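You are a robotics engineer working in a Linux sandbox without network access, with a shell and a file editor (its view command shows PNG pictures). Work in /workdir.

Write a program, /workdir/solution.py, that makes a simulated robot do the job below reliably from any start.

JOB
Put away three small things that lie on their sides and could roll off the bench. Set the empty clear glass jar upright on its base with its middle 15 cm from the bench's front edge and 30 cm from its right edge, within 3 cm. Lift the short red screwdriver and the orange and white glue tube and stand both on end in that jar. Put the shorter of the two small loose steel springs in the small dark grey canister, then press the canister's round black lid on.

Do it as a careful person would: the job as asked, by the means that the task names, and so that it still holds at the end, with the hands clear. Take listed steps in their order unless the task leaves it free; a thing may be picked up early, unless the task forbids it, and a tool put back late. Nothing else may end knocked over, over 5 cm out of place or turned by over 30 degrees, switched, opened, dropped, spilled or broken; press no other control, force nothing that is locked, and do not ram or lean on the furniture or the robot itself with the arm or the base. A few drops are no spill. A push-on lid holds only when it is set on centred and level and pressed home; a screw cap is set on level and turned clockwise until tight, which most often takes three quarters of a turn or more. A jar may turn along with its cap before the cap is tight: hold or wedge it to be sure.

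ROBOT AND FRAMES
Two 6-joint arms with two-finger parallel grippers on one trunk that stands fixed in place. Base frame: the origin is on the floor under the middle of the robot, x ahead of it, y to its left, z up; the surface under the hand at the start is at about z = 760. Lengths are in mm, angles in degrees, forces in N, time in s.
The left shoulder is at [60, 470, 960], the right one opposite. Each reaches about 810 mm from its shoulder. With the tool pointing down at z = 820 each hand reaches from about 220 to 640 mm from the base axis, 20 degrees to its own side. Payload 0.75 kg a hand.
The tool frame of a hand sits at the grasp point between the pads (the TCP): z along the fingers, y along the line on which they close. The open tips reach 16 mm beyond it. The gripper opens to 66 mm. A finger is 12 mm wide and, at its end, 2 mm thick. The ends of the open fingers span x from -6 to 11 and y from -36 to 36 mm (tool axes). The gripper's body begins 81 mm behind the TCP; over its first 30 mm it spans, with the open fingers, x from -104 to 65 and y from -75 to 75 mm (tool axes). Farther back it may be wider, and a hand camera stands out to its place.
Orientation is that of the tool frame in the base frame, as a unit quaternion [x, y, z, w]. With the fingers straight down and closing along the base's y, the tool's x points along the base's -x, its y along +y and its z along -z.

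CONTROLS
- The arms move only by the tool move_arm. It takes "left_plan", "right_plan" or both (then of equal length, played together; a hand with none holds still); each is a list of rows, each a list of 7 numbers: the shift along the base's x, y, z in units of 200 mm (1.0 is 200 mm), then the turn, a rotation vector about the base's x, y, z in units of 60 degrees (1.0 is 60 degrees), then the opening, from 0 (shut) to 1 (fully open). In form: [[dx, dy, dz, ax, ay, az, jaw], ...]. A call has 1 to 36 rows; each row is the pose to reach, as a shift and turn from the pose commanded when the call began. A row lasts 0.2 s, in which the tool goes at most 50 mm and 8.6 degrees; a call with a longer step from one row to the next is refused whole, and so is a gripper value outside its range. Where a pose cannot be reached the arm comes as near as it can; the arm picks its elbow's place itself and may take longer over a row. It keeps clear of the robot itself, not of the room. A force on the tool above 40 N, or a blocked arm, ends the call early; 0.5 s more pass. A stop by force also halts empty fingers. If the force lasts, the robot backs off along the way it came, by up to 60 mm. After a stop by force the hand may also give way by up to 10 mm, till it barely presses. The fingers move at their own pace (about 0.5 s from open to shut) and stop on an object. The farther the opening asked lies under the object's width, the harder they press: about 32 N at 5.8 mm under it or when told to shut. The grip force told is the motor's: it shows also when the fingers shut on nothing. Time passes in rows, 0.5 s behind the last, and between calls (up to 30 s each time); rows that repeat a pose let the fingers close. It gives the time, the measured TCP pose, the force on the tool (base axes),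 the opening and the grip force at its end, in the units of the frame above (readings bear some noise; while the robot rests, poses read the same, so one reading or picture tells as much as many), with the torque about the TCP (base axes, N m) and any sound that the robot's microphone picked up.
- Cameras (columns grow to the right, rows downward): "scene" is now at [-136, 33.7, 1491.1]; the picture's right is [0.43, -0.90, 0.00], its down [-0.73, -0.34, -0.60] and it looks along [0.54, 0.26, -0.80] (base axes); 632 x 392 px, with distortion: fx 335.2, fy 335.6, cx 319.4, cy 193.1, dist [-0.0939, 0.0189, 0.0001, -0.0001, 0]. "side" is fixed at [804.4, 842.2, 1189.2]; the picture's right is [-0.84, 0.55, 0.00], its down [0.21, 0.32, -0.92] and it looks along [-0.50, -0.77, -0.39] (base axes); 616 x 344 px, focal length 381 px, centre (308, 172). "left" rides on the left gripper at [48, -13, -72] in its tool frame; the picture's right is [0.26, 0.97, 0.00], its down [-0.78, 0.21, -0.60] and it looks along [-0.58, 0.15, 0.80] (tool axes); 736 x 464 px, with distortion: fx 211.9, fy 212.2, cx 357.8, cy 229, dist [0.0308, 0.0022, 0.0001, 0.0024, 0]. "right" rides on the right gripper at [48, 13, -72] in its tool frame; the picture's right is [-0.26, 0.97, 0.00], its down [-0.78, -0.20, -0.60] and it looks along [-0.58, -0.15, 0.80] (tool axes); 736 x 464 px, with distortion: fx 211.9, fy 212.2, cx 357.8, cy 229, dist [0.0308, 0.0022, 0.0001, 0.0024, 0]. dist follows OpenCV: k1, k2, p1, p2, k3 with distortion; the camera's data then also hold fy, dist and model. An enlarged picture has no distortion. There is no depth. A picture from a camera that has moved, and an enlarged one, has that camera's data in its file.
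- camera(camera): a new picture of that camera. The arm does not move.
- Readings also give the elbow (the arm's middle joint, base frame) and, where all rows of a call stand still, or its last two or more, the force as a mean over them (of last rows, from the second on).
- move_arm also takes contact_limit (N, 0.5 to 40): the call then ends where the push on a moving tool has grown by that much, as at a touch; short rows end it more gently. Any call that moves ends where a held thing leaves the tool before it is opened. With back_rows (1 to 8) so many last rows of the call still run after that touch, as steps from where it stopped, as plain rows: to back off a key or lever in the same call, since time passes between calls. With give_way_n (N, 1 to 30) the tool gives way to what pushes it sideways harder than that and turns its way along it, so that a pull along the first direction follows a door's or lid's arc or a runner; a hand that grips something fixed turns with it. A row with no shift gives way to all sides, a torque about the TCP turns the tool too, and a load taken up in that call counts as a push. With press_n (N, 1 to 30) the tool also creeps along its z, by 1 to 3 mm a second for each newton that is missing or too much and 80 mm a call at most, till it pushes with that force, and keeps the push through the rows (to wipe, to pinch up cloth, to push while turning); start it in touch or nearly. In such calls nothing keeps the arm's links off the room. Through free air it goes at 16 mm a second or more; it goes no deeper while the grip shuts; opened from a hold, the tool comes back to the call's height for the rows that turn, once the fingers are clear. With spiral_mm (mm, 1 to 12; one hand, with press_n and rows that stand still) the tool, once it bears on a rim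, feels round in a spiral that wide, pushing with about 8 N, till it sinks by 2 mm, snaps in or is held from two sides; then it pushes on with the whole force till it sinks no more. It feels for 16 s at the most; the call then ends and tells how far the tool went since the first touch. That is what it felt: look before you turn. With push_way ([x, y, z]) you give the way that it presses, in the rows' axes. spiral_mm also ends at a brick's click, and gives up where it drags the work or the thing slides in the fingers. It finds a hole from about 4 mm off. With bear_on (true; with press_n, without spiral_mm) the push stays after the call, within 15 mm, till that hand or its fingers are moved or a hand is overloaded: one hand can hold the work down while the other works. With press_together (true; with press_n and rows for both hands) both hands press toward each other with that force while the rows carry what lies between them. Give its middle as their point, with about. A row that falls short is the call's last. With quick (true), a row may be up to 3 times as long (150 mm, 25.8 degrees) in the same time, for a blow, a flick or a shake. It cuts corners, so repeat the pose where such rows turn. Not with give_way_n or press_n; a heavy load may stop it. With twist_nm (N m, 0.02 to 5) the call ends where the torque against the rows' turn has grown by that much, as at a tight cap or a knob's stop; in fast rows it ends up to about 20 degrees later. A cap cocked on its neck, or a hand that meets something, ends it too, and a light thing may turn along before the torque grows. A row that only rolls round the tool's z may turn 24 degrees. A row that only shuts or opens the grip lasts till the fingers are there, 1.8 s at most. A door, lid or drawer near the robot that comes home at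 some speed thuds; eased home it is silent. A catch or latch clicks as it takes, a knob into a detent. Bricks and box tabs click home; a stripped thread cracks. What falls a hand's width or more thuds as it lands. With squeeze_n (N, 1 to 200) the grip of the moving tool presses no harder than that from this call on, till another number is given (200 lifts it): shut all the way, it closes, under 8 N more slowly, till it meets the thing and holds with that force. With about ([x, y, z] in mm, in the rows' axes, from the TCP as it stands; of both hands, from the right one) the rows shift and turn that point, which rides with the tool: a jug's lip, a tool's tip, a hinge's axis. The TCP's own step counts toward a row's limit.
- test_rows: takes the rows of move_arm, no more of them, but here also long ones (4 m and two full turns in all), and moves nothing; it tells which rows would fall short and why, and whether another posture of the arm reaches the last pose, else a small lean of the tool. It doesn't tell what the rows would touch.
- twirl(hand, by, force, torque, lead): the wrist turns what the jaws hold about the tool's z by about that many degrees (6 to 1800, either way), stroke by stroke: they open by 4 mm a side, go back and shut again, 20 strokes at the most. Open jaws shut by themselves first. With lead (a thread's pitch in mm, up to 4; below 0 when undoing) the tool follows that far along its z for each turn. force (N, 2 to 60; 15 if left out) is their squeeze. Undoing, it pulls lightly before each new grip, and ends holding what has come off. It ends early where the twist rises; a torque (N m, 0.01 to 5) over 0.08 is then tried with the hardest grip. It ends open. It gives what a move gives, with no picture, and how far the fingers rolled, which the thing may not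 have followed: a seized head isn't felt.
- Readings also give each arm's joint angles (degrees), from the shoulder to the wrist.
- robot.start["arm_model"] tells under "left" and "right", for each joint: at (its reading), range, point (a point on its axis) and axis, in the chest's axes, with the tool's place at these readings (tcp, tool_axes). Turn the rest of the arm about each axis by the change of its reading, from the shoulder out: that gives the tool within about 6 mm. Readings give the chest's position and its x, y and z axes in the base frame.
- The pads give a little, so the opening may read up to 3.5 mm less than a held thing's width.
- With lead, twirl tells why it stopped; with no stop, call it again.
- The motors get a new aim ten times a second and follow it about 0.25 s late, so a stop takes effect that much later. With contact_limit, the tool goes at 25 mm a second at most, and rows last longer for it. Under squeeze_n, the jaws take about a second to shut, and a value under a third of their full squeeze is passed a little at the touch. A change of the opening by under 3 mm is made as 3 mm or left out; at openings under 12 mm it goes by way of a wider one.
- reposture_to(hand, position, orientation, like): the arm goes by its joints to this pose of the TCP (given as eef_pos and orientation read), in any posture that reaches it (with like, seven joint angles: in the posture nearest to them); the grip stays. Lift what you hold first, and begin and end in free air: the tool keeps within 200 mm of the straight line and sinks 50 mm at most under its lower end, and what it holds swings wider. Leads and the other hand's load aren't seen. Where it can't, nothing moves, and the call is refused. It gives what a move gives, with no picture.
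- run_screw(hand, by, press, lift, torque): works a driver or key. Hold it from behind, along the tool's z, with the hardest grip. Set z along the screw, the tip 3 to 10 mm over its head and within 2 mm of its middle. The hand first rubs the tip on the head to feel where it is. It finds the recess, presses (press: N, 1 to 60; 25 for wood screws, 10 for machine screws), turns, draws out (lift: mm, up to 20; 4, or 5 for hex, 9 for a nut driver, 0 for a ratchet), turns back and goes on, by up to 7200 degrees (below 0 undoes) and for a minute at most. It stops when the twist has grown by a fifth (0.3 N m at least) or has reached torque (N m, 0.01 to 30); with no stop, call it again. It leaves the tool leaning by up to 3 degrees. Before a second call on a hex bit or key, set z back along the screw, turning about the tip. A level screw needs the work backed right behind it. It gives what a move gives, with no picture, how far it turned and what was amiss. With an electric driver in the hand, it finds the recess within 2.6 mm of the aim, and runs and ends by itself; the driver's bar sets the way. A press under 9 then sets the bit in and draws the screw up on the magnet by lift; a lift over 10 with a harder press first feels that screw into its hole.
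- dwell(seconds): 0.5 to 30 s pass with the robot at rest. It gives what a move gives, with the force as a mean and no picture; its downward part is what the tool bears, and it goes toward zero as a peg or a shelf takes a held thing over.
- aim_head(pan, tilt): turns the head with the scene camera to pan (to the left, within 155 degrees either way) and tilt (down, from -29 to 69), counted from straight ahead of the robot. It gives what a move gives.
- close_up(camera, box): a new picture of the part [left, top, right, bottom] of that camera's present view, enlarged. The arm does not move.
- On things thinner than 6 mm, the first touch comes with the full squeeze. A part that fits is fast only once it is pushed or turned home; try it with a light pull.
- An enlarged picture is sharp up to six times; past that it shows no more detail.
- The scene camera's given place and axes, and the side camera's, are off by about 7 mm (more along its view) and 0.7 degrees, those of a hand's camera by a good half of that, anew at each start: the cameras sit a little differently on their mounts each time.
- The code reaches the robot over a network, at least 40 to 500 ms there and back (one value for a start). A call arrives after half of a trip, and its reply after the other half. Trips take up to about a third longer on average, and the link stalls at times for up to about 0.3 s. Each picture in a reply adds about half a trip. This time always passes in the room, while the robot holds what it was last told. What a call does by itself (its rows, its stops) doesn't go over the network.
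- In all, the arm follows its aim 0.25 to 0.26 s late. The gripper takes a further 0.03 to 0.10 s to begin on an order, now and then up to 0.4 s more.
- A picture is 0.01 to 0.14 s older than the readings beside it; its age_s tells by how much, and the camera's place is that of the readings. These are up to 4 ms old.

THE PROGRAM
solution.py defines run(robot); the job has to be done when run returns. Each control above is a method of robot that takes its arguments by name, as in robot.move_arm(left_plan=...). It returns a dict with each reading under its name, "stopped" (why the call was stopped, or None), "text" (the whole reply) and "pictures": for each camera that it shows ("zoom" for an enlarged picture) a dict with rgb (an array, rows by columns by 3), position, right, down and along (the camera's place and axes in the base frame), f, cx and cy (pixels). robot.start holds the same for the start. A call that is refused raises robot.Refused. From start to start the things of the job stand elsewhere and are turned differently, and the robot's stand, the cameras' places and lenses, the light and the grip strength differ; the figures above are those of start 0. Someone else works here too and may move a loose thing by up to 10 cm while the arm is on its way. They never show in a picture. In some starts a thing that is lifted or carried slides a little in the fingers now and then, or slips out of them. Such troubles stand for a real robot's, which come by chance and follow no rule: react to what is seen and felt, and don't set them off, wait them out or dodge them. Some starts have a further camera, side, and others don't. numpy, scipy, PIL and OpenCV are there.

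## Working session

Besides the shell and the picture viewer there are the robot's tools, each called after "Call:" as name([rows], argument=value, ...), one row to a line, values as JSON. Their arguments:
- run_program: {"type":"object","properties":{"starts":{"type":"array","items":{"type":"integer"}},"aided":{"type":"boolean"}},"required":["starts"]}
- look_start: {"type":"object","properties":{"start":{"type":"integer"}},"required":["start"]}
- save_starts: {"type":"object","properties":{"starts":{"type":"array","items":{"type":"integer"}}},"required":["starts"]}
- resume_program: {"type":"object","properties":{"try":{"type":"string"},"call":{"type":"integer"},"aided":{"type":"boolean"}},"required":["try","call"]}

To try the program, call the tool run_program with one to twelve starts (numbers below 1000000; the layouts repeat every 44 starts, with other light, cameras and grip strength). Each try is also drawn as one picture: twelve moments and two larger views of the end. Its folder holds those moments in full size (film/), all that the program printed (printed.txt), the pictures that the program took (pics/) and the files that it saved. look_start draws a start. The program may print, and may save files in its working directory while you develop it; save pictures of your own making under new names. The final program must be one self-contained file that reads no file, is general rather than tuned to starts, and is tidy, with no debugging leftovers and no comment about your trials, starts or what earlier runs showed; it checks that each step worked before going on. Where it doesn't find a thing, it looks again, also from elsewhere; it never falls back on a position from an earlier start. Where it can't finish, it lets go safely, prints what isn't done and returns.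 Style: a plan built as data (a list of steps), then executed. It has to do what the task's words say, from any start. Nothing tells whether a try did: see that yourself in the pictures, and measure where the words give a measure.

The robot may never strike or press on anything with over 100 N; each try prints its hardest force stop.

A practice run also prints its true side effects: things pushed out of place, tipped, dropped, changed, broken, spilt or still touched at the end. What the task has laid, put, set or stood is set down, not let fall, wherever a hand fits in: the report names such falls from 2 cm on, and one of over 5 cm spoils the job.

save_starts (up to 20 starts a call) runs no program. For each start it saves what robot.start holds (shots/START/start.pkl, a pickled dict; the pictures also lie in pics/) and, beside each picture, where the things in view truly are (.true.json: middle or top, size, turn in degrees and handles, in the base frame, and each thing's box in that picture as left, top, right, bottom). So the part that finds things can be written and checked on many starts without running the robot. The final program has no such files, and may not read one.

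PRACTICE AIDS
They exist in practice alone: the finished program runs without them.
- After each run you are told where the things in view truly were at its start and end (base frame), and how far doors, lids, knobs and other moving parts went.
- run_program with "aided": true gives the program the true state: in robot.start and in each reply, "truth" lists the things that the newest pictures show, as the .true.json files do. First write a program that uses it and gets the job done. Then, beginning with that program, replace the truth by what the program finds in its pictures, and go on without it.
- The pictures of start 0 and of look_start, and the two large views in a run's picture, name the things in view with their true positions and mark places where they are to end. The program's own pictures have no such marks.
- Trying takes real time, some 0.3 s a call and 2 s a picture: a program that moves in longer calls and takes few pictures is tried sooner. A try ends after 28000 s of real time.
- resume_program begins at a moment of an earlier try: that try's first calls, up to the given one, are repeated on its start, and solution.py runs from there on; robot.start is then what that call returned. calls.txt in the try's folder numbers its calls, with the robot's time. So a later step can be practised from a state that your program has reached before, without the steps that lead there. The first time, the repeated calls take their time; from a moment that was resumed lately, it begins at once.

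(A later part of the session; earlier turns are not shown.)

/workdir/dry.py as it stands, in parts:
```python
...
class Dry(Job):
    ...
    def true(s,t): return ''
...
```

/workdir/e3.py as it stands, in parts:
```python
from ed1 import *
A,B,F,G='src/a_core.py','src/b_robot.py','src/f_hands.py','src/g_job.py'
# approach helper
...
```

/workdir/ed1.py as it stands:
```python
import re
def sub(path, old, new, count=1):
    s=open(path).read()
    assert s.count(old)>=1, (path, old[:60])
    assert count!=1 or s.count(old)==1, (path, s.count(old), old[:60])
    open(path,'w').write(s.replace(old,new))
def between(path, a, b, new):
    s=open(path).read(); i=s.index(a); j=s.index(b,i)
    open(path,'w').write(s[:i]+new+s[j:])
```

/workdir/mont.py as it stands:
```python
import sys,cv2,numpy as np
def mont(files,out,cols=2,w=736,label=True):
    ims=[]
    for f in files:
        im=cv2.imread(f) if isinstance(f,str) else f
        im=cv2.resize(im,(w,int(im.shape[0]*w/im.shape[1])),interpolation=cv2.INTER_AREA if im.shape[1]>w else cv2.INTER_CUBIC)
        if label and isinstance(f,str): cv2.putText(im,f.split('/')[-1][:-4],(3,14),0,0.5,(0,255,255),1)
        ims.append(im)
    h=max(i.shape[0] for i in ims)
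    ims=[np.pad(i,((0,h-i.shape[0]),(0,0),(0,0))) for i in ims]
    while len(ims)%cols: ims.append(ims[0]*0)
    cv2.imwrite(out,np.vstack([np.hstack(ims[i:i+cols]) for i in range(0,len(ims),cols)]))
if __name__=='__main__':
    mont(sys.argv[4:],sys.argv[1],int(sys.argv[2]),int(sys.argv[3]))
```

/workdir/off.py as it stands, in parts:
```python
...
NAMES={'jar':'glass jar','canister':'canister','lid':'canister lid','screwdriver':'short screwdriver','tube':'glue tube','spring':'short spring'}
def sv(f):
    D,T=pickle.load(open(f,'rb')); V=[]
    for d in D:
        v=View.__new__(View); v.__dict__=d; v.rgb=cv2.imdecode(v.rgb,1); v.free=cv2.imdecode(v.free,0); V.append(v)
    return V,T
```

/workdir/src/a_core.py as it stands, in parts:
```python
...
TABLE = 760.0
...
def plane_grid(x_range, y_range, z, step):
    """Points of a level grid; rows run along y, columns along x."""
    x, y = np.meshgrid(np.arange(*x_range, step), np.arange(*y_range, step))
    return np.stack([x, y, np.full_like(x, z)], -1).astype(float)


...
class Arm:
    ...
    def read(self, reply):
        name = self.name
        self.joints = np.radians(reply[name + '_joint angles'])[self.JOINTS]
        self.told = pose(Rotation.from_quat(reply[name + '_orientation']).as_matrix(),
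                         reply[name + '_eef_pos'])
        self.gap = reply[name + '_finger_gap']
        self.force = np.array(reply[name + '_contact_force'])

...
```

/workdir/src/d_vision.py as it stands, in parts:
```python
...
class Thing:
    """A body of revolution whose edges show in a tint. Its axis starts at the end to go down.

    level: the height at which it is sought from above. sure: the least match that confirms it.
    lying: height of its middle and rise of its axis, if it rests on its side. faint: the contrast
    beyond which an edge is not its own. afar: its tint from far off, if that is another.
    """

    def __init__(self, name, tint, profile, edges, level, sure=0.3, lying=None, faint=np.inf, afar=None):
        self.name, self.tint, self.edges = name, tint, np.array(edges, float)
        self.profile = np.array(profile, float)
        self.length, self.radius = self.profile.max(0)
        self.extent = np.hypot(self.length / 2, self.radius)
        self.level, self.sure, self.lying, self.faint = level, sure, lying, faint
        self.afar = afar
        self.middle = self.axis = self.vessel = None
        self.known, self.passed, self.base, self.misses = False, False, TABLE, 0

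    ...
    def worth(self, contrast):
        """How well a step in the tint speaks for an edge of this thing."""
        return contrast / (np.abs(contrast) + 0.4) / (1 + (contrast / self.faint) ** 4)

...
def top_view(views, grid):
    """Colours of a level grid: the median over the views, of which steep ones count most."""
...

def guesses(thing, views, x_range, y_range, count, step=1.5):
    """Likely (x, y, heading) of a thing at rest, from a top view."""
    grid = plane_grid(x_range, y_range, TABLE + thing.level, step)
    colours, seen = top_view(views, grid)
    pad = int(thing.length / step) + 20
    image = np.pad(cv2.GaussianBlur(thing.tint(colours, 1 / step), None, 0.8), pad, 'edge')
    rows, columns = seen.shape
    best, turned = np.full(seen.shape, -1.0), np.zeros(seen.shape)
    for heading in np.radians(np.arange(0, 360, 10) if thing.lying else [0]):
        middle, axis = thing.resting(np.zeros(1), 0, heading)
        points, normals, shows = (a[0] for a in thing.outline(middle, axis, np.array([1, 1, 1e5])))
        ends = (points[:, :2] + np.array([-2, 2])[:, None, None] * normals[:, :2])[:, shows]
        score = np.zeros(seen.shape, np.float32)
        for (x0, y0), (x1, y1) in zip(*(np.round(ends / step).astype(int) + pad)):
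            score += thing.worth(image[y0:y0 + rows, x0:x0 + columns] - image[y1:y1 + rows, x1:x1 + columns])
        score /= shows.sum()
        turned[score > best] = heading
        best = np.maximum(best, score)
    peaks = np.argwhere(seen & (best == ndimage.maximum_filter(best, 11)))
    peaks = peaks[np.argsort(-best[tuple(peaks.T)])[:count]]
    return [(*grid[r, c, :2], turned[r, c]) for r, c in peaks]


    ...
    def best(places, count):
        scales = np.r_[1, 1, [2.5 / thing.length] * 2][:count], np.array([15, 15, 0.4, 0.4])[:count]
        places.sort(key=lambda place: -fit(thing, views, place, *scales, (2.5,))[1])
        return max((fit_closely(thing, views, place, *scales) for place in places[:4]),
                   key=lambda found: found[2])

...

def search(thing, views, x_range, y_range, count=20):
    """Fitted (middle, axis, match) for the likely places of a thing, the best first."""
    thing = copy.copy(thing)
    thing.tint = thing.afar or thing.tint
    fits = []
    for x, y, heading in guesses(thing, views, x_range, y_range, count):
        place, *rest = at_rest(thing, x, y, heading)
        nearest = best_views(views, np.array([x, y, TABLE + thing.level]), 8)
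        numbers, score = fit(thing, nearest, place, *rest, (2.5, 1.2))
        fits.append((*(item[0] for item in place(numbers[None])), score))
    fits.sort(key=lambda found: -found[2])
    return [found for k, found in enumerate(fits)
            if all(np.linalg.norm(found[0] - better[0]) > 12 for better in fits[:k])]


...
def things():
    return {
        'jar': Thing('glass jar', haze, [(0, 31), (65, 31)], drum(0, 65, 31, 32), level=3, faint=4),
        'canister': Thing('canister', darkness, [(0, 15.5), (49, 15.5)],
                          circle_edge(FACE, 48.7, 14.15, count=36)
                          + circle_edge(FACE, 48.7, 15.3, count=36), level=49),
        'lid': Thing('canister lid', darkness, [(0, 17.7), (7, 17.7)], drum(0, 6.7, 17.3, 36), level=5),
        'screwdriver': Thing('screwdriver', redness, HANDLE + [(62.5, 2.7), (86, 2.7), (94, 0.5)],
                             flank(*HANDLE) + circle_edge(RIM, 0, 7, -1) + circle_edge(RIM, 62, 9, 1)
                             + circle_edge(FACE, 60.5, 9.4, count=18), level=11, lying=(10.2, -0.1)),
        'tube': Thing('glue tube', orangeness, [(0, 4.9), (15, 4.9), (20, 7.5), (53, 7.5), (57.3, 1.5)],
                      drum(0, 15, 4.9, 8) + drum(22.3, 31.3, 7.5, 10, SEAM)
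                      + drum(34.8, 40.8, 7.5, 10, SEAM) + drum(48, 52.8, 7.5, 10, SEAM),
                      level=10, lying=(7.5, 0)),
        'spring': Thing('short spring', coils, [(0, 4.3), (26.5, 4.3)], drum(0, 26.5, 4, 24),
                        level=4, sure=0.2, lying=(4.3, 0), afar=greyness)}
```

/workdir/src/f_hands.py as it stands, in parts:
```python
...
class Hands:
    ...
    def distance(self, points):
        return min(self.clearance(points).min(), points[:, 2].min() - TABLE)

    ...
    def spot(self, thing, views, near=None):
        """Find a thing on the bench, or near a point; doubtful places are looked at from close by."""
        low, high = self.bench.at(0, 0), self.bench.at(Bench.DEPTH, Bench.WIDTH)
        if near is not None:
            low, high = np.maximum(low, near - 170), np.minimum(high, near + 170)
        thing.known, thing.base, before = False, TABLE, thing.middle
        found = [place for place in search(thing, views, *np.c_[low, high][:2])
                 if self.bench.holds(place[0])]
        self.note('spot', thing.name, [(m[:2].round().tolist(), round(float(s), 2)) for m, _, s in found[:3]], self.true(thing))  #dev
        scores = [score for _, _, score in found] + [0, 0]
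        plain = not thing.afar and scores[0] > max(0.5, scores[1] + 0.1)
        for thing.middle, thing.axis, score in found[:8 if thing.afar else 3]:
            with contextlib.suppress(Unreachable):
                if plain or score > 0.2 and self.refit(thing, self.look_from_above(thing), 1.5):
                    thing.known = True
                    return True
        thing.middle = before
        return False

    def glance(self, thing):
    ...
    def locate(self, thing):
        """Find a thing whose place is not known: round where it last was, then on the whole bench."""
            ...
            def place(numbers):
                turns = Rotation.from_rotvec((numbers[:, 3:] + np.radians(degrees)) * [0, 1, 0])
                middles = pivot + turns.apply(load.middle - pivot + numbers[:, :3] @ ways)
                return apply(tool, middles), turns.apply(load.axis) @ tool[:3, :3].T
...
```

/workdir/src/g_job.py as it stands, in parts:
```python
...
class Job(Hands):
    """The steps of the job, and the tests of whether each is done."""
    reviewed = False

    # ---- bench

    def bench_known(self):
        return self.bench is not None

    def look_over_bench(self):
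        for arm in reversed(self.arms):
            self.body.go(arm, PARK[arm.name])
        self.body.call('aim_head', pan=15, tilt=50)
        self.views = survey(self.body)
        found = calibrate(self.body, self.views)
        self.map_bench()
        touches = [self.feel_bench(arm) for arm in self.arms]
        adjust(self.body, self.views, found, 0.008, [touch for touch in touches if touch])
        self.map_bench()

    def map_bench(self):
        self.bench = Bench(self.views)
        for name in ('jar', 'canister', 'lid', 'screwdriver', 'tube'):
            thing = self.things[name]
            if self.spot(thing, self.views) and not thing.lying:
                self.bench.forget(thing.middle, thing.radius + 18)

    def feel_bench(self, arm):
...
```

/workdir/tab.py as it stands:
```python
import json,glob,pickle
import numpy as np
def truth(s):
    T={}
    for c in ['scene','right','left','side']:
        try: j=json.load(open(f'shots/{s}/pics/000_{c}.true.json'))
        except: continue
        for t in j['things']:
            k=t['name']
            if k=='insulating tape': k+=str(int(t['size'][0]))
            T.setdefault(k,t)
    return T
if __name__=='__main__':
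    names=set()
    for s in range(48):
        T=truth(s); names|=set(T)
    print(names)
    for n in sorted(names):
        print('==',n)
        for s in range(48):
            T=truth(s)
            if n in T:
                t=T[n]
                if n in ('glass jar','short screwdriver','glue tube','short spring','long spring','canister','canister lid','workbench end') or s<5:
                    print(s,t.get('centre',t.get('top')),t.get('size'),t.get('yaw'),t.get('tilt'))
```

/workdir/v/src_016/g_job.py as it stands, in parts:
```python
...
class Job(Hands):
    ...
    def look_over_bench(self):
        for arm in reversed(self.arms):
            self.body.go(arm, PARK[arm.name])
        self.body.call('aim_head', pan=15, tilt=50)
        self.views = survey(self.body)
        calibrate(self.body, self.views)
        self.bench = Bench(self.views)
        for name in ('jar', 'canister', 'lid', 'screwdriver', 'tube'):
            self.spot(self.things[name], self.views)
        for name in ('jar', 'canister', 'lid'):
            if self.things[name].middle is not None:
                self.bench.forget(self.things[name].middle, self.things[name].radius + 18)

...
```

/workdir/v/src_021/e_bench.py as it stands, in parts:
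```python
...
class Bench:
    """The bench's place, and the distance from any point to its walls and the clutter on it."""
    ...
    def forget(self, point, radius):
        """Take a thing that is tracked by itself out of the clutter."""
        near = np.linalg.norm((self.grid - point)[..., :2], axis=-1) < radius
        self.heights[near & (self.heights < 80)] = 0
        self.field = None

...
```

```bash
cd /workdir && cat off.py t45.py dry.py jar1.py; cat runs/023_start120/notes.txt | head -120
```

```text
import pickle,glob,json,sys,time,cv2,numpy as np
from mont import mont
np.set_printoptions(precision=1,suppress=True,linewidth=200)
for f in sorted(glob.glob('/workdir/src/*.py')): exec(compile(open(f).read(),f,'exec'))
def loadlog(run):
    st,log=pickle.load(open(glob.glob(f'/workdir/runs/{run}/log.pkl')[0] if not run.endswith('/') else run+'log.pkl','rb'))
    for n,k,rep in log:
        for p in rep.get('pictures',{}).values(): p['rgb']=cv2.imdecode(p['rgb'],1)
    return st,log
class Fake:
    def __init__(s,st): s.start=st
def oldviews(run,start):
    st=pickle.load(open(f'shots/{start}/start.pkl','rb')); body=Body(Fake(st)); views=[]
    for f in sorted(glob.glob(f'runs/{run}/pics/*.json')):
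        n=f.split('/')[-1][:-5]; c=n[4:]
        if n.startswith('000') or c=='scene': continue
        p=json.load(open(f)); p['rgb']=cv2.imread(f[:-4]+'png')[...,::-1]
        if c=='zoom': views.append(body.finish(p,'scene')); continue
        a=body.arms[c]; a.read(st); M=inverse(a.told)@View(st['pictures'][c],c).told
        T=View(p,c).told@inverse(M); a.joints=a.posture(T,-20); a.told=T; a.gap=66
        views.append(body.finish(p,c))
    return body,views
def replay(run,x=None):
    """body + list of (call index, view) for every picture of a logged run"""
    st,log=loadlog(run); body=Body(Fake(st)); views=[]
    if x is not None: setnum(body,x)
    for i,(n,k,rep) in enumerate(log):
        if 'left_eef_pos' in rep:
            for a in body.arms.values(): a.read(rep)
        for c,p in rep.get('pictures',{}).items():
            if k['camera']=='side': continue
            v=body.finish(p,k['camera']); v.zoom=c=='zoom'; v.index=i; v.truth={t['name']:t for t in rep.get('truth') or []}
            if v.joints is not None: v.tool_told=body.arms[v.camera].told; v.gap=body.arms[v.camera].gap
            views.append(v)
    return body,views
def old006(run):
    L=pickle.load(open(f'runs/{run}/log.pkl','rb')); st=L[-1][2]; body=Body(Fake(st)); views=[]
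    for tag,rd,rep in L[:-1]:
        for a in body.arms.values(): a.read(rd)
        h='left' if tag=='L' else 'right'; views.append(body.finish(rep['pictures'][h],h))
    return body,views
WORK=[('left',pose(facing(0),[582,403,775])),('left',pose(facing(-50,-30),[360,100,830])),('left',pose(facing(-50),[290,20,820])),('right',pose(facing(50),[320,-110,775])),('right',pose(facing(60),[290,20,820])),('right',pose(facing(60,30),[360,100,820]))]
def setnum(body,x):
    for name,at in {'left':0,'right':14,'scene':20}.items():
        body.mounts[name]=x[at+8:at+14].copy()
        if name in body.arms: body.arms[name].offsets=x[at:at+8].copy()
def workposes(body,x):
    out=[]
    for h,T in WORK:
        setnum(body,x*0); q=body.arms[h].posture(T); setnum(body,x); out.append(body.arms[h].correction(q)@T)
    return out
def compare(body,x,ref):
    A,B=workposes(body,x),workposes(body,ref); d=[difference(a,b) for a,b in zip(A,B)]
    return 'pos '+str(np.array([np.linalg.norm(s) for s,_ in d]))+' z '+str(np.array([s[2] for s,_ in d]))+' rot '+str(np.array([np.degrees(np.linalg.norm(t)) for _,t in d]).round(2).tolist())+' mount '+str((x-ref)[11:14])+str((x-ref)[25:28])
def load(run):
    """calibrated views of a run built with the new wrapper"""
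    c=pickle.load(open(f'/workdir/runs/{run}/cal.pkl','rb')); body,views=replay(run,np.array(c[1]))
    for v in views: body.locate(v)
    body.notes=c[2]
    return body,views
def draw(v,lines,scale=1,col=(0,255,255)):
    im=cv2.resize(v.rgb[...,::-1],None,fx=scale,fy=scale,interpolation=cv2.INTER_CUBIC) if isinstance(v,View) else v
    for P in lines:
        P=np.array(P,float); P=np.concatenate([np.linspace(a,b,12) for a,b in zip(P[:-1],P[1:])])
        cv2.polylines(im,[np.int32(np.clip((v.project(P)+.5)*scale-.5,-9000,9000)*8)],False,col,1,cv2.LINE_AA,3)
    cv2.putText(im,f'{getattr(v,"index","")} {v.camera}',(3,14),0,0.5,(0,255,255),1)
    return im
def circle(c,r,z=None):
    a=np.linspace(0,2*np.pi,25); return np.c_[c[0]+r*np.cos(a),c[1]+r*np.sin(a),a*0+(c[2] if z is None else z)]
def whiten(views):
    g=plane_grid((240,640),(-140,420),TABLE,6)
    for v in views:
        p=v.sample(v.rgb,g)[v.sees(g)].astype(float)
        p=p[p.min(1)>0.6*p.max(1)] if len(p) else p
        v.gain=200/np.median(p[p.sum(1)>=np.percentile(p.sum(1),50)],0) if len(p)>20 else np.ones(3)
def dots(v,thing,m,a,im=None,scale=1):
    im=draw(v,[],scale) if im is None else im
    P,_,sh=thing.outline(m[None],a[None],v.place)
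    for p in (v.project(P[0][sh[0]])+.5)*scale-.5: cv2.circle(im,tuple(np.int32(np.clip(p,-9000,9000)*8).tolist()),12,(0,255,255),-1,cv2.LINE_AA,3)
    return im
NAMES={'jar':'glass jar','canister':'canister','lid':'canister lid','screwdriver':'short screwdriver','tube':'glue tube','spring':'short spring'}
def sv(f):
    D,T=pickle.load(open(f,'rb')); V=[]
    for d in D:
        v=View.__new__(View); v.__dict__=d; v.rgb=cv2.imdecode(v.rgb,1); v.free=cv2.imdecode(v.free,0); V.append(v)
    return V,T
exec(open('off.py').read())
for f in sorted(glob.glob('v/sv/*.pkl'))[int(sys.argv[1])::2]:
    V,T=sv(f); sh=np.array(T['workbench end']['top'])-[300,0,760]; s=f[5:-4]
    for n,t in things().items():
        t.tint=t.afar or t.tint; t0=time.time()
        g=np.array(guesses(t,V,(210+sh[0],780+sh[0]),(-200+sh[1],600+sh[1]),200))
        d=np.linalg.norm(g[:,:2]-T[NAMES[n]]['centre'][:2],axis=1); k=np.flatnonzero(d<14)
        s+=f' {n} {k[0] if len(k) else None}'
    print(s,round(time.time()-t0,1),flush=True)
# kinematic dry run: ideal robot, things where the layout has them
exec(open('off.py').read())
exec(open('devwrap.py').read().split('def _angles')[1].join(['def _angles','']))
from tab import truth
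s=int(sys.argv[1]); body,views=load(f'014_start{s}'); V=[v for v in views if v.index<76 and (v.zoom or v.camera!='scene')]; B=Bench(V); T0=truth(s)
N={'jar':'glass jar','canister':'canister','lid':'canister lid','screwdriver':'short screwdriver','tube':'glue tube','spring':'short spring'}
sh=np.array(T0['workbench end']['top'])-[300,0,760]; B.forget(np.array(T0["canister"]["centre"]),35); B.forget(np.array(T0["glass jar"]["centre"]),49); B.forget(sh+[320,-110,760],36)
class Dry(Job):
    def note(s,*a):
        if a[0] not in ('  settle','down','grip','after','before','pressed','held','touch',''): out.append(' '.join(str(x) for x in a).replace('np.float64','')[:170])
    def true(s,t): return ''
    def refit(s,*a): return True
    def inspect(s,*a): pass
    def see_inside(s,v,a,t):
        t.known,t.vessel=True,v
        if v.name=='canister': t.middle=v.at(18)
        return True
    def pictures(s,*a): return [None]
    def grip(s,arm,thing,w,f,**k): arm.gap=w; arm.load=Load(thing,arm.pose)
def go(arm,*targets,stride=40,**k):
    path=body.route(arm,targets,stride); arm.told,arm.joints=path[-1]
    for t,j in path:
        if arm.room(j)<10: out.append(f'!! room {arm.name} {np.degrees(j).round()}'); break
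def jaws(arm,g,**k): arm.gap=g
def press(*a,**k): body.sounds='snap'
body.call=lambda *a,**k:None; body.go=go; body.jaws=jaws; body.zoom=lambda *a:None; body.press=press; body.push=press; glint=lambda *a:1; body.reply={'text':'','stopped':None}
def setup(lay):
    T=truth(lay)
    J=Dry(Fake(body.robot.start)); J.body=body; J.arms=list(body.arms.values()); J.bench=B
    for a in J.arms: a.load=None; go(a,PARK[a.name])
    for n,hd,c in (('jar',0,None),('canister',0,None),('lid',0,[320,-110]),('screwdriver',7,[584,402]),('tube',-68,[587,441]),('spring',21,[586,304])):
        c=T[N[n]]['centre'][:2] if c is None else c+sh[:2]; t=J.things[n]; t.middle,t.axis=t.resting(c[0],c[1],np.radians(hd)); t.known=True
    return J
if __name__=='__main__':
  for lay in map(int,sys.argv[2:] or [s]):
    out=[]; t=time.time(); J=setup(lay)
    try:
        for a in J.arms: J.feel_bench(a)
        for st in PLAN[1:]: t1=time.time(); st.action(J,*st.details); out.append(f'== {st.what} {st.done(J,*st.details)} {time.time()-t1:.0f}s')
        J.finish()
    except Trouble as e: out.append('TROUBLE '+str(e))
    print(lay,round(time.time()-t),'s:','\n'.join(out))
import sys,glob,pickle,numpy as np,re
for d in sorted(sum((glob.glob(f'/workdir/runs/{r}_start*') for r in sys.argv[1:]),[])):
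    try: st,log=pickle.load(open(d+'/log.pkl','rb')); notes=open(d+'/notes.txt').read()
    except Exception as e: continue
    m=re.search(r'(\d+) grip glass jar',notes); c=re.findall(r"carry the jar cost \S+ \[\('(\w+)', '([^']*)'.*?\('\w+', '([^']*)'",notes)
    if not m or not c: continue
    i=int(m.group(1))-1; h=c[0][0]; s=''
    for n,k,r in log[i:i+9]:
        t={t['name']:t for t in r.get('truth') or []}.get('glass jar')
        if h+'_finger_gap' not in r: continue
        if r[h+'_finger_gap']>10: break
        s+=f" | {r[h+'_finger_gap']} dz{r[h+'_eef_pos'][2]-t['centre'][2]:.0f} z{t['centre'][2]:.0f} t{t['tilt']}" if t else ' | ?'
    print(d.split('/')[-1],c[0],log[i][2][h+'_finger_force'],s)
0 == look over the bench
76 spot glass jar [([655.0, -115.0], 0.36), ([395.0, 396.0], 0.33), ([545.0, 8.0], 0.32)] [373.0, -91.0, 792.0] tilt 0
76 look at the glass jar cost 45.5 [('right', 'h-14 p40 r0', 16, 31)]
76 look at the glass jar cost 3.7 [('left', 'h-12 p-15 r0', 48, 103)]
78 refit glass jar 0.33 by [-0.5  3.5  0. ] vs truth [21.9, 490.6, 0.5] tilt 0/0
78 look at the glass jar cost 17.3 [('left', 'h-44 p20 r0', 27, 146)]
80 refit glass jar 0.26 by [ 3.9 -3.   0. ] vs truth [175.5, 95.6, 0.5] tilt 0/0
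80 spot canister [([258.0, 34.0], 0.76), ([530.0, -59.0], 0.33), ([729.0, 57.0], 0.32)] [260.0, 32.0, 784.0] tilt 0
80 spot canister lid [([316.0, -109.0], 0.74), ([256.0, 31.0], 0.42), ([537.0, -7.0], 0.42)] [320.0, -110.0, 763.0] tilt 0
80 spot screwdriver [([577.0, 404.0], 0.71), ([546.0, 404.0], 0.31), ([412.0, 466.0], 0.29)] [582.0, 403.0, 770.0] tilt 83
80 spot glue tube [([578.0, 443.0], 0.69), ([585.0, 425.0], 0.36), ([574.0, 460.0], 0.26)] [585.0, 439.0, 767.0] tilt 90
80 touch the bench cost 0.0 [('left', 'h-52 p0 r0', 35, 35)]
84 touch left -0.8 [ 3.3 -1.5  9.3]
85 touch the bench cost 3.2 [('right', 'h48 p15 r0', 30, 23)]
90 touch right -0.0 [0.5 0.2 8.9]
91 spot glass jar [([655.0, -115.0], 0.36), ([545.0, 7.0], 0.34), ([395.0, 396.0], 0.33)] [226.0, -169.0, 792.0] tilt 0
91 look at the glass jar cost 44.4 [('right', 'h-14 p40 r0', 16, 31)]
93 refit glass jar 0.25 by [-2.2  7.6  0. ] vs truth [426.6, 62.0, 0.5] tilt 0/0
93 look at the glass jar cost 16.0 [('right', 'h44 p40 r0', 36, 43)]
95 refit glass jar 0.35 by [0.5 1.9 0. ] vs truth [319.5, 177.8, 0.5] tilt 0/0
95 look at the glass jar cost 3.7 [('left', 'h-12 p-15 r0', 44, 92)]
98 refit glass jar 0.23 by [-2.9 -0.3  0. ] vs truth [166.5, 564.8, 0.5] tilt 0/0
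98 spot canister [([258.0, 34.0], 0.76), ([530.0, -59.0], 0.33), ([730.0, 57.0], 0.33)] [260.0, 32.0, 784.0] tilt 0
98 spot canister lid [([316.0, -109.0], 0.74), ([255.0, 31.0], 0.42), ([537.0, -7.0], 0.42)] [320.0, -110.0, 763.0] tilt 0
98 spot screwdriver [([577.0, 404.0], 0.71), ([546.0, 401.0], 0.32), ([412.0, 466.0], 0.29)] [582.0, 403.0, 770.0] tilt 83
98 spot glue tube [([578.0, 443.0], 0.69), ([586.0, 426.0], 0.36), ([569.0, 458.0], 0.26)] [585.0, 439.0, 767.0] tilt 90
98 == set the jar at its place
98 spot glass jar [([655.0, -115.0], 0.36), ([545.0, 7.0], 0.34), ([395.0, 396.0], 0.33)] [226.0, -169.0, 792.0] tilt 0
98 look at the glass jar cost 45.6 [('right', 'h-14 p40 r0', 16, 31)]
99 look at the glass jar cost 17.6 [('right', 'h44 p40 r0', 36, 43)]
101 refit glass jar 0.36 by [0.7 2.5 0. ] vs truth [319.8, 178.4, 0.5] tilt 0/0
101 look at the glass jar cost 3.7 [('left', 'h-12 p-15 r0', 44, 92)]
104 refit glass jar 0.21 by [-2.2 -0.3  0. ] vs truth [167.1, 564.8, 0.5] tilt 0/0
178 spot glass jar [([546.0, 7.0], 0.37), ([395.0, 393.0], 0.31), ([443.0, 122.0], 0.3)] [226.0, -169.0, 792.0] tilt 0
178 look at the glass jar cost 17.6 [('right', 'h44 p40 r0', 36, 44)]
180 refit glass jar 0.37 by [4.  4.5 0. ] vs truth [323.7, 180.6, 0.5] tilt 0/0
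180 look at the glass jar cost 3.7 [('left', 'h-13 p-15 r0', 44, 91)]
183 refit glass jar 0.2 by [-3.6  0.6  0. ] vs truth [165.7, 563.1, 0.5] tilt 0/0
183 look at the glass jar cost 7.8 [('left', 'h-42 p0 r0', 35, 160)]
185 refit glass jar 0.26 by [6.1 2.6 0. ] vs truth [223.1, 293.1, 0.5] tilt 0/0
185 TROUBLE the glass jar was not found
185 == set the jar at its place
185 spot glass jar [([546.0, 7.0], 0.37), ([395.0, 393.0], 0.31), ([443.0, 122.0], 0.3)] [226.0, -169.0, 792.0] tilt 0
185 look at the glass jar cost 16.1 [('left', 'h-44 p40 r0', 38, 77)]
187 refit glass jar 0.27 by [ 1.8 -4.8  0. ] vs truth [321.5, 171.4, 0.5] tilt 0/0
187 look at the glass jar cost 4.3 [('left', 'h-13 p-15 r0', 44, 91)]
189 refit glass jar 0.2 by [-3.1 -0.7  0. ] vs truth [166.2, 561.8, 0.5] tilt 0/0
189 look at the glass jar cost 7.8 [('left', 'h-42 p0 r0', 35, 160)]
191 refit glass jar 0.28 by [5.5 3.2 0. ] vs truth [222.5, 293.6, 0.5] tilt 0/0
265 spot glass jar [([545.0, 7.0], 0.39), ([661.0, -117.0], 0.31), ([259.0, 209.0], 0.31)] [226.0, -169.0, 792.0] tilt 0
265 look at the glass jar cost 17.6 [('right', 'h44 p40 r0', 36, 44)]
267 refit glass jar 0.37 by [4.7 5.  0. ] vs truth [323.9, 181.1, 0.5] tilt 0/0
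267 look at the glass jar cost 49.6 [('right', 'h-15 p40 r0', 14, 29)]
269 refit glass jar 0.25 by [ 6.6 -4.4  0. ] vs truth [442.0, 47.3, 0.5] tilt 0/0
269 look at the glass jar cost 4.4 [('left', 'h-53 p-15 r0', 46, 94)]
269 TROUBLE the glass jar was not found
270 == set the jar at its place
270 spot glass jar [([545.0, 7.0], 0.39), ([661.0, -117.0], 0.31), ([259.0, 209.0], 0.31)] [226.0, -169.0, 792.0] tilt 0
270 look at the glass jar cost 17.2 [('right', 'h44 p40 r0', 36, 44)]
272 refit glass jar 0.37 by [-0.4  1.   0. ] vs truth [318.8, 177.1, 0.5] tilt 0/0
272 look at the glass jar cost 52.3 [('right', 'h-15 p40 r0', 14, 29)]
274 refit glass jar 0.28 by [6.1 6.3 0. ] vs truth [441.5, 58.0, 0.5] tilt 0/0
274 look at the glass jar cost 5.1 [('left', 'h-53 p-15 r0', 46, 94)]
274 TROUBLE the right hand has no free way
275 == set the jar at its place
275 spot glass jar [([545.0, 7.0], 0.39), ([661.0, -117.0], 0.31), ([259.0, 209.0], 0.31)] [226.0, -169.0, 792.0] tilt 0
275 look at the glass jar cost 22.9 [('left', 'h-44 p20 r0', 26, 146)]
275 look at the glass jar cost 51.6 [('right', 'h-15 p40 r0', 14, 29)]
277 refit glass jar 0.25 by [ 3.3 -9.6  0. ] vs truth [438.7, 42.1, 0.5] tilt 0/0
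277 look at the glass jar cost 6.9 [('left', 'h-8 p-15 r0', 50, 81)]
277 TROUBLE the right hand has no free way
278 == set the jar at its place
278 spot glass jar [([545.0, 7.0], 0.39), ([661.0, -117.0], 0.31), ([259.0, 209.0], 0.31)] [226.0, -169.0, 792.0] tilt 0
278 look at the glass jar cost 22.3 [('left', 'h-44 p40 r0', 38, 77)]
278 look at the glass jar cost 69.7 [('right', 'h-15 p40 r0', 14, 29)]
280 refit glass jar 0.28 by [6.1 5.9 0. ] vs truth [441.5, 57.6, 0.5] tilt 0/0
280 look at the glass jar cost 7.0 [('left', 'h-8 p0 r0', 56, 136)]
280 TROUBLE the right hand has no free way
281 == set the jar at its place
281 spot glass jar [([545.0, 7.0], 0.39), ([661.0, -117.0], 0.31), ([259.0, 209.0], 0.31)] [226.0, -169.0, 792.0] tilt 0
281 look at the glass jar cost 27.8 [('right', 'h44 p40 r0', 36, 44)]
283 refit glass jar 0.37 by [-0.1  1.   0. ] vs truth [319.1, 177.1, 0.5] tilt 0/0
283 look at the glass jar cost 49.7 [('right', 'h-15 p40 r0', 14, 29)]
285 refit glass jar 0.23 by [ 6.8 -5.2  0. ] vs truth [442.2, 46.5, 0.5] tilt 0/0
285 look at the glass jar cost 7.6 [('left', 'h-8 p-15 r0', 50, 81)]
285 TROUBLE the right hand has no free way
```

```bash
cd /workdir && export OMP_NUM_THREADS=1 && ls v/sv | wc -l && ls v/sv | tr '\n' ' ' && cat t43.py t44.py | head -60
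```

```text
24
022_start100.pkl 022_start101.pkl 022_start102.pkl 022_start103.pkl 022_start104.pkl 022_start105.pkl 022_start106.pkl 022_start107.pkl 022_start108.pkl 022_start109.pkl 022_start110.pkl 022_start111.pkl 023_start112.pkl 023_start113.pkl 023_start114.pkl 023_start115.pkl 023_start116.pkl 023_start117.pkl 023_start118.pkl 023_start119.pkl 023_start120.pkl 023_start121.pkl 023_start122.pkl 023_start123.pkl exec(open('off.py').read())
body,views=load('023_start120')
V=[v for v in views if v.index<76 and (v.zoom or v.camera!='scene')]
jar=things()['jar']
g=guesses(jar,V,(210,780),(-200,600),40)
print([(round(x),round(y)) for x,y,h in g])
for x,y in ((371,-90),(373,-91),(368,-88)):
    place,*rest=at_rest(jar,x,y,0); near=best_views(V,np.array([x,y,763.]),8)
    print(fit(jar,near,place,*rest,(2.5,1.2)))
grid=plane_grid((250,520),(-200,60),763,0.5); c,seen=top_view(V,grid)
cv2.imwrite('v/a.png',c[...,::-1]); cv2.imwrite('v/b.png',near[0].crop(np.array([373,-91,790.]),90).rgb[...,::-1]);cv2.imwrite('v/c.png',V[0].rgb[...,::-1])
# cache survey views of all runs
exec(open('off.py').read())
import os
part=int(sys.argv[1]); os.makedirs('v/sv',exist_ok=True)
for d in sorted(glob.glob('runs/02[23]_start*'))[part::2]:
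    r=d.split('/')[-1]; body,views=load(r)
    V=[v for v in views if v.index<76 and (v.zoom or v.camera!='scene')]
    T={}
    for v in V:
        T.update(v.truth); v.rgb=cv2.imencode('.png',v.rgb)[1]; v.free=cv2.imencode('.png',v.free)[1]; v.truth=None
    pickle.dump(([v.__dict__ for v in V],T),open(f'v/sv/{r}.pkl','wb'))
```

```bash
cd /workdir && export OMP_NUM_THREADS=1 && cat > t46.py <<'EOF'
exec(open('off.py').read())
def scoremap(thing,views,grid,step,sign=1):
    colours,seen=top_view(views,grid)
    pad=int(thing.length/step)+20
    image=np.pad(cv2.GaussianBlur(thing.tint(colours,1/step),None,0.8),pad,'edge')
    rows,columns=seen.shape
    a=np.arange(48)*np.pi/24; out=[]
    for r0,r1 in ((29,33),(29.5,33.5),(29.5,25.5)):
        score=np.zeros(seen.shape,np.float32)
        for t in a:
            (x0,y0),(x1,y1)=[np.round(np.array([np.cos(t),np.sin(t)])*r/step).astype(int)+pad for r in (r0,r1)]
            score+=thing.worth(image[y0:y0+rows,x0:x0+columns]-image[y1:y1+rows,x1:x1+columns])
        out.append(score/len(a))
    return out,seen,colours
def rank(best,seen,grid,true):
    peaks=np.argwhere(seen&(best==ndimage.maximum_filter(best,11)))
    peaks=peaks[np.argsort(-best[tuple(peaks.T)])[:400]]
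    d=np.linalg.norm(grid[tuple(peaks.T)][:,:2]-true[:2],axis=1); k=np.flatnonzero(d<9)
    return k[0] if len(k) else None
ims=[]
for f in sorted(glob.glob('v/sv/*.pkl'))[int(sys.argv[1])::2]:
    V,T=sv(f); sh=np.array(T['workbench end']['top'])-[300,0,760]; s=f[5:-4]; t=things()['jar']; true=np.array(T['glass jar']['centre'])
    M={}
    for lv in (3,64):
        grid=plane_grid((210+sh[0],780+sh[0]),(-200+sh[1],600+sh[1]),TABLE+lv,1.5)
        M[lv],seen,col=scoremap(t,V,grid,1.5)
        g=plane_grid((true[0]-60,true[0]+60),(true[1]-60,true[1]+60),TABLE+lv,0.75); ims.append(top_view(V,g)[0][...,::-1].copy())
    r=lambda m:rank(m,seen,grid,true)
    print(s,true[:2],'base',[r(m) for m in M[3]],'rim',[r(m) for m in M[64]],'both',r(M[3][0]+M[64][0]),r(M[3][0]+M[64][1]+M[64][2]),r(M[3][0]+M[3][2]+M[64][1]+M[64][2]),flush=True)
cv2.imwrite(f'v/jt{sys.argv[1]}.png',np.vstack([np.hstack([cv2.resize(i,(160,160)) for i in ims[k:k+8]]) for k in range(0,24,8)]))
EOF
(python3 t46.py 0 > v/o0.txt & python3 t46.py 1 > v/o1.txt; wait); cat v/o0.txt v/o1.txt
```

```text
022_start100 [444. -79.] base [None, None, None] rim [np.int64(4), np.int64(4), np.int64(16)] both 0 0 0
022_start102 [446. -28.] base [np.int64(2), np.int64(1), np.int64(259)] rim [np.int64(4), np.int64(3), np.int64(28)] both 0 0 0
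022_start104 [414.  10.] base [None, None, None] rim [None, None, None] both None None None
022_start106 [454. -67.] base [np.int64(3), np.int64(4), None] rim [np.int64(11), np.int64(6), np.int64(0)] both 0 0 0
022_start108 [468. -69.] base [np.int64(3), np.int64(3), np.int64(300)] rim [np.int64(4), np.int64(1), np.int64(46)] both 0 0 0
022_start110 [412. -54.] base [np.int64(4), np.int64(3), np.int64(179)] rim [np.int64(1), np.int64(0), np.int64(27)] both 0 0 0
023_start112 [490. -50.] base [np.int64(2), np.int64(1), np.int64(316)] rim [np.int64(41), np.int64(18), np.int64(36)] both 0 0 0
023_start114 [453. -60.] base [np.int64(4), np.int64(1), None] rim [np.int64(23), np.int64(12), np.int64(0)] both 0 0 0
023_start116 [388. -41.] base [np.int64(4), np.int64(2), np.int64(189)] rim [np.int64(1), np.int64(0), np.int64(5)] both 0 0 0
023_start118 [409.   3.] base [np.int64(0), np.int64(0), None] rim [np.int64(7), np.int64(3), np.int64(29)] both 0 0 0
023_start120 [373. -91.] base [np.int64(18), np.int64(14), np.int64(41)] rim [np.int64(0), np.int64(0), np.int64(55)] both 0 0 0
023_start122 [428. -90.] base [np.int64(6), np.int64(7), None] rim [np.int64(4), np.int64(3), np.int64(27)] both 0 0 0
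022_start101 [382. -69.] base [np.int64(6), np.int64(4), np.int64(52)] rim [np.int64(0), np.int64(0), np.int64(1)] both 0 0 0
022_start103 [448. -32.] base [np.int64(3), np.int64(1), np.int64(314)] rim [np.int64(4), np.int64(3), np.int64(59)] both 0 0 0
022_start105 [454. -46.] base [np.int64(2), np.int64(1), np.int64(184)] rim [np.int64(90), np.int64(43), np.int64(4)] both 3 0 0
022_start107 [407. -74.] base [np.int64(8), np.int64(6), np.int64(91)] rim [np.int64(0), np.int64(0), np.int64(18)] both 0 0 0
022_start109 [403. -60.] base [np.int64(4), np.int64(4), np.int64(63)] rim [np.int64(1), np.int64(0), np.int64(42)] both 0 0 0
022_start111 [447. -11.] base [np.int64(1), np.int64(1), np.int64(334)] rim [np.int64(3), np.int64(0), np.int64(5)] both 0 0 0
023_start113 [410. -83.] base [np.int64(6), np.int64(8), None] rim [np.int64(2), np.int64(0), np.int64(15)] both 0 0 0
023_start115 [429. -75.] base [np.int64(6), np.int64(5), None] rim [np.int64(7), np.int64(2), np.int64(25)] both 0 0 0
023_start117 [454. -93.] base [np.int64(8), np.int64(7), np.int64(136)] rim [np.int64(70), np.int64(29), np.int64(18)] both 4 0 0
023_start119 [398. -83.] base [np.int64(8), np.int64(7), np.int64(85)] rim [np.int64(1), np.int64(0), np.int64(22)] both 0 0 0
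023_start121 [390. -56.] base [np.int64(7), np.int64(3), None] rim [np.int64(0), np.int64(0), np.int64(14)] both 0 0 0
023_start123 [462. -59.] base [np.int64(8), np.int64(8), np.int64(140)] rim [np.int64(7), np.int64(2), np.int64(37)] both 0 0 1
```

View /workdir/v/jt0.png

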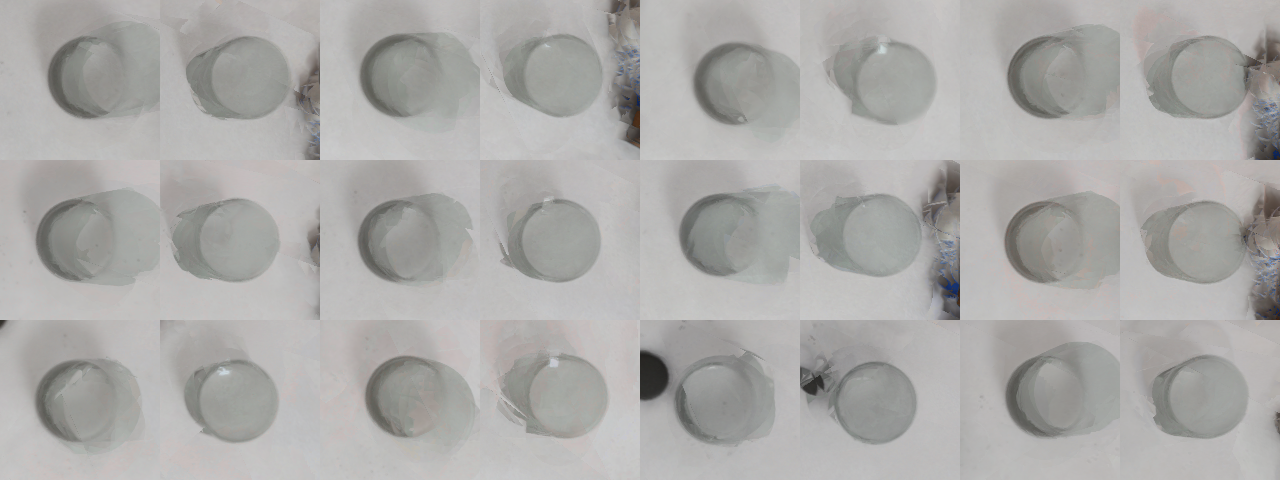

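```bash
cd /workdir && grep "spot glass" runs/022_start104/notes.txt runs/022_start100/notes.txt; python3 jumps.py 022 2>/dev/null | head -30
```

```text
runs/022_start104/notes.txt:76 spot glass jar [([425.0, 12.0], 0.71), ([409.0, 448.0], 0.38), ([670.0, -69.0], 0.37)] [414.0, 10.0, 792.0] tilt 0
runs/022_start104/notes.txt:87 spot glass jar [([425.0, 12.0], 0.71), ([409.0, 448.0], 0.38), ([670.0, -68.0], 0.37)] [414.0, 10.0, 792.0] tilt 0
runs/022_start100/notes.txt:76 spot glass jar [([450.0, -82.0], 0.65), ([663.0, -118.0], 0.36), ([550.0, -1.0], 0.36)] [444.0, -79.0, 792.0] tilt 0
runs/022_start100/notes.txt:87 spot glass jar [([449.0, -82.0], 0.66), ([663.0, -117.0], 0.36), ([459.0, 119.0], 0.35)] [444.0, -79.0, 792.0] tilt 0
022_start107 119 inspect screwdriver 0.32 [-1.2  5.6 -0.9] 4.6
022_start109 180 canister [264, -25, 784]->[289, 38, 784]; 181 canister [289, 38, 784]->[296, 55, 784]; 120 inspect screwdriver 0.39 [-5.2  4.1 -1.6] 1.2; 270 inspect short spring 0.21 [ 0.2 -0.4 -0.9] 0.0; 291 inspect short spring 0.2 [-3.1 -0.6  3.5] 1.5
022_start110 202 inspect glue tube 0.42 [-5.1 -0.5 -1. ] -1.1
```

```bash
cd /workdir && export OMP_NUM_THREADS=1 && cat > e4.py <<'EOF'
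from ed1 import *
D='src/d_vision.py'; H='src/f_hands.py'; G='src/g_job.py'
sub(D,"    level: the height at which it is sought from above.","    levels: the heights at which it is sought from above.")
sub(D,"edges, level, sure=0.3","edges, levels, sure=0.3")
sub(D,"self.level, self.sure, self.lying, self.faint = level, sure","self.levels, self.sure, self.lying, self.faint = levels, sure")
between(D,"def guesses(","    rows, columns = seen.shape",'''def guesses(thing, views, x_range, y_range, step=1.5):
    """Likely (x, y, heading) of a thing at rest, from top views; the likeliest comes first."""
    pad, layers = int(thing.length / step) + 20, []
    for level in thing.levels:
        grid = plane_grid(x_range, y_range, TABLE + level, step)
        colours, seen = top_view(views, grid)
        layers.append(np.pad(cv2.GaussianBlur(thing.tint(colours, 1 / step), None, 0.8), pad, 'edge'))
''')
sub(D,'''        for (x0, y0), (x1, y1) in zip(*(np.round(ends / step).astype(int) + pad)):
            score += thing.worth(image[y0:y0 + rows, x0:x0 + columns] - image[y1:y1 + rows, x1:x1 + columns])
''','''        for layer, pair in itertools.product(layers, zip(*(np.round(ends / step).astype(int) + pad))):
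            inside, outside = (layer[y:y + rows, x:x + columns] for x, y in pair)
            score += thing.worth(inside - outside)
''')
sub(D,"    peaks = peaks[np.argsort(-best[tuple(peaks.T)])[:count]]\n    return [(*grid[r, c, :2], turned[r, c]) for r, c in peaks]",
"    return [(*grid[r, c, :2], turned[r, c]) for r, c in peaks[np.argsort(-best[tuple(peaks.T)])]]")
sub(D,"def search(thing, views, x_range, y_range, count=20):","def search(thing, views, x_range, y_range):")
sub(D,"guesses(thing, views, x_range, y_range, count):\n","guesses(thing, views, x_range, y_range)[:60]:\n")
sub(D,"np.array([x, y, TABLE + thing.level]), 8)","np.array([x, y, TABLE + thing.levels[0]]), 8)")
sub(D,"""        fits.append((*(item[0] for item in place(numbers[None])), score))
""","""        fits.append((*(item[0] for item in place(numbers[None])), score))
        if len(fits) >= 20 and not thing.afar and max(found[2] for found in fits) > 0.55:
            break
""")
sub(D,"level=3, faint=4","levels=(3, 64), faint=4")
for v in ('49','5','11','10','4'): sub(D,f"level={v}"+(")" if v in('49','5') else ","),f"levels=({v},)"+(")" if v in('49','5') else ","))
sub(H,"found[:8 if thing.afar else 3]","found[:16 if thing.afar else 3]")
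sub(H,"""                    thing.known = True
                    return True
""","""                    thing.known = True
                    if not thing.lying:
                        self.bench.forget(thing.middle, thing.radius + 18)
                    return True
""")
sub(G,"    reviewed = False\n","    prepared = reviewed = False\n")
sub(G,"return self.bench is not None","return self.prepared")
sub(G,"""        self.map_bench()
        touches""","""        self.map_bench()
        self.locate(self.things['jar'])
        touches""")
sub(G,"""        self.map_bench()

    def map_bench""","""        self.map_bench()
        self.prepared = True

    def map_bench""")
sub(G,"""            thing = self.things[name]
            if self.spot(thing, self.views) and not thing.lying:
                self.bench.forget(thing.middle, thing.radius + 18)
""","""            self.spot(self.things[name], self.views)
""")
EOF
python3 e4.py && cat > t47.py <<'EOF'
exec(open('off.py').read())
for f in sorted(glob.glob('v/sv/*.pkl'))[int(sys.argv[1])::2]:
    V,T=sv(f); sh=np.array(T['workbench end']['top'])-[300,0,760]; s=f[5:-4]
    for n in ('jar','spring'):
        t=things()[n]; t0=time.time()
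        F=search(t,V,(210+sh[0],780+sh[0]),(-200+sh[1],600+sh[1]))
        d=np.array([np.linalg.norm(m[:2]-T[NAMES[n]]['centre'][:2]) for m,_,_ in F]); k=np.flatnonzero(d<16)
        s+=f' {n} rank {k[0] if len(k) else None} score {F[k[0]][2] if len(k) else 0:.2f} others {[round(float(x[2]),2) for i,x in enumerate(F[:4]) if i not in k]} {time.time()-t0:.0f}s'
    print(s,flush=True)
EOF
(python3 t47.py 0 > v/o0.txt & python3 t47.py 1 > v/o1.txt; wait); cat v/o0.txt v/o1.txt
```

```text
022_start100 jar rank 0 score 0.66 others [0.39, 0.36, 0.34] 5s spring rank 1 score 0.38 others [0.38, 0.37, 0.37] 8s
022_start102 jar rank 0 score 0.62 others [0.39, 0.33, 0.32] 4s spring rank 1 score 0.39 others [0.39, 0.38, 0.37] 8s
022_start104 jar rank 0 score 0.71 others [0.37, 0.37, 0.3] 4s spring rank 0 score 0.50 others [0.41, 0.41, 0.39] 8s
022_start106 jar rank 0 score 0.61 others [0.37, 0.33, 0.32] 5s spring rank 0 score 0.39 others [0.38, 0.37, 0.37] 9s
022_start108 jar rank 0 score 0.66 others [0.36, 0.36, 0.36] 5s spring rank 0 score 0.43 others [0.43, 0.41, 0.4] 8s
022_start110 jar rank 0 score 0.69 others [0.38, 0.36, 0.33] 5s spring rank 0 score 0.44 others [0.41, 0.37, 0.36] 8s
023_start112 jar rank 0 score 0.63 others [0.37, 0.34, 0.34] 5s spring rank 0 score 0.43 others [0.39, 0.38, 0.38] 9s
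023_start114 jar rank 0 score 0.61 others [0.37, 0.34, 0.32] 4s spring rank 6 score 0.33 others [0.39, 0.37, 0.36, 0.35] 8s
023_start116 jar rank 0 score 0.71 others [0.41, 0.39, 0.34] 4s spring rank 0 score 0.39 others [0.38, 0.37, 0.37] 7s
023_start118 jar rank 0 score 0.69 others [0.37, 0.35, 0.35] 5s spring rank 0 score 0.46 others [0.39, 0.38, 0.37] 9s
023_start120 jar rank 0 score 0.71 others [0.38, 0.36, 0.35] 5s spring rank 2 score 0.36 others [0.39, 0.39] 8s
023_start122 jar rank 0 score 0.68 others [0.39, 0.37, 0.36] 5s spring rank 0 score 0.46 others [0.42, 0.39, 0.38] 8s
022_start101 jar rank 0 score 0.70 others [0.38, 0.37, 0.37] 5s spring rank 0 score 0.47 others [0.4, 0.4, 0.38] 8s
022_start103 jar rank 0 score 0.61 others [0.38, 0.38, 0.36] 4s spring rank 2 score 0.36 others [0.39, 0.39, 0.35] 8s
022_start105 jar rank 0 score 0.59 others [0.38, 0.34, 0.33] 4s spring rank 2 score 0.37 others [0.38, 0.37, 0.36] 8s
022_start107 jar rank 0 score 0.69 others [0.39, 0.33, 0.32] 5s spring rank 11 score 0.32 others [0.38, 0.37, 0.35, 0.35] 8s
022_start109 jar rank 0 score 0.72 others [0.41, 0.37, 0.36] 5s spring rank 1 score 0.42 others [0.44, 0.38, 0.37] 8s
022_start111 jar rank 0 score 0.65 others [0.4, 0.35, 0.34] 4s spring rank 0 score 0.49 others [0.4, 0.36, 0.36] 8s
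023_start113 jar rank 0 score 0.69 others [0.37, 0.3, 0.29] 4s spring rank 1 score 0.36 others [0.37, 0.36, 0.35] 9s
023_start115 jar rank 0 score 0.69 others [0.4, 0.33, 0.32] 5s spring rank 1 score 0.40 others [0.4, 0.38] 8s
023_start117 jar rank 0 score 0.60 others [0.42, 0.34, 0.31] 4s spring rank 0 score 0.45 others [0.37, 0.36, 0.36] 8s
023_start119 jar rank 0 score 0.71 others [0.36, 0.33, 0.32] 4s spring rank 0 score 0.40 others [0.4, 0.38, 0.36] 9s
023_start121 jar rank 0 score 0.69 others [0.38, 0.33, 0.31] 5s spring rank 0 score 0.39 others [0.38, 0.36, 0.35] 8s
023_start123 jar rank 0 score 0.61 others [0.39, 0.36, 0.34] 5s spring rank 5 score 0.33 others [0.37, 0.36, 0.34, 0.33] 9s
```

```bash
cd /workdir && export OMP_NUM_THREADS=1 && cat > t48.py <<'EOF'
exec(open('off.py').read())
rows=[]
for r in ('022_start107','023_start114','023_start123'):
    V,T=sv(f'v/sv/{r}.pkl'); sh=np.array(T['workbench end']['top'])-[300,0,760]
    t=things()['spring']; B=Bench(V)
    F=search(t,V,(210+sh[0],780+sh[0]),(-200+sh[1],600+sh[1]))[:12]; ims=[]
    for m,a,s in F:
        g=plane_grid((m[0]-30,m[0]+30),(m[1]-30,m[1]+30),TABLE+4,0.5); im=top_view(V,g)[0][:120,:120,::-1].copy()
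        cv2.putText(im,f'{s:.2f} {B.distance(m[None]+[0,0,14])[0]:.0f}',(2,12),0,0.4,(0,255,255),1); cv2.putText(im,f'{m[0]:.0f},{m[1]:.0f}',(2,115),0,0.4,(0,255,255),1)
        if np.linalg.norm(m[:2]-T['short spring']['centre'][:2])<16: cv2.rectangle(im,(0,0),(119,119),(0,0,255),2)
        ims.append(im)
    rows.append(np.hstack(ims))
cv2.imwrite('v/a.png',np.vstack(rows))
g=plane_grid((200,800),(-220,620),TABLE+4,1); cv2.imwrite('v/b.png',np.rot90(top_view(V,g)[0][...,::-1])[:, ::-1])
EOF
python3 t48.py
```

```text
(no output)
```

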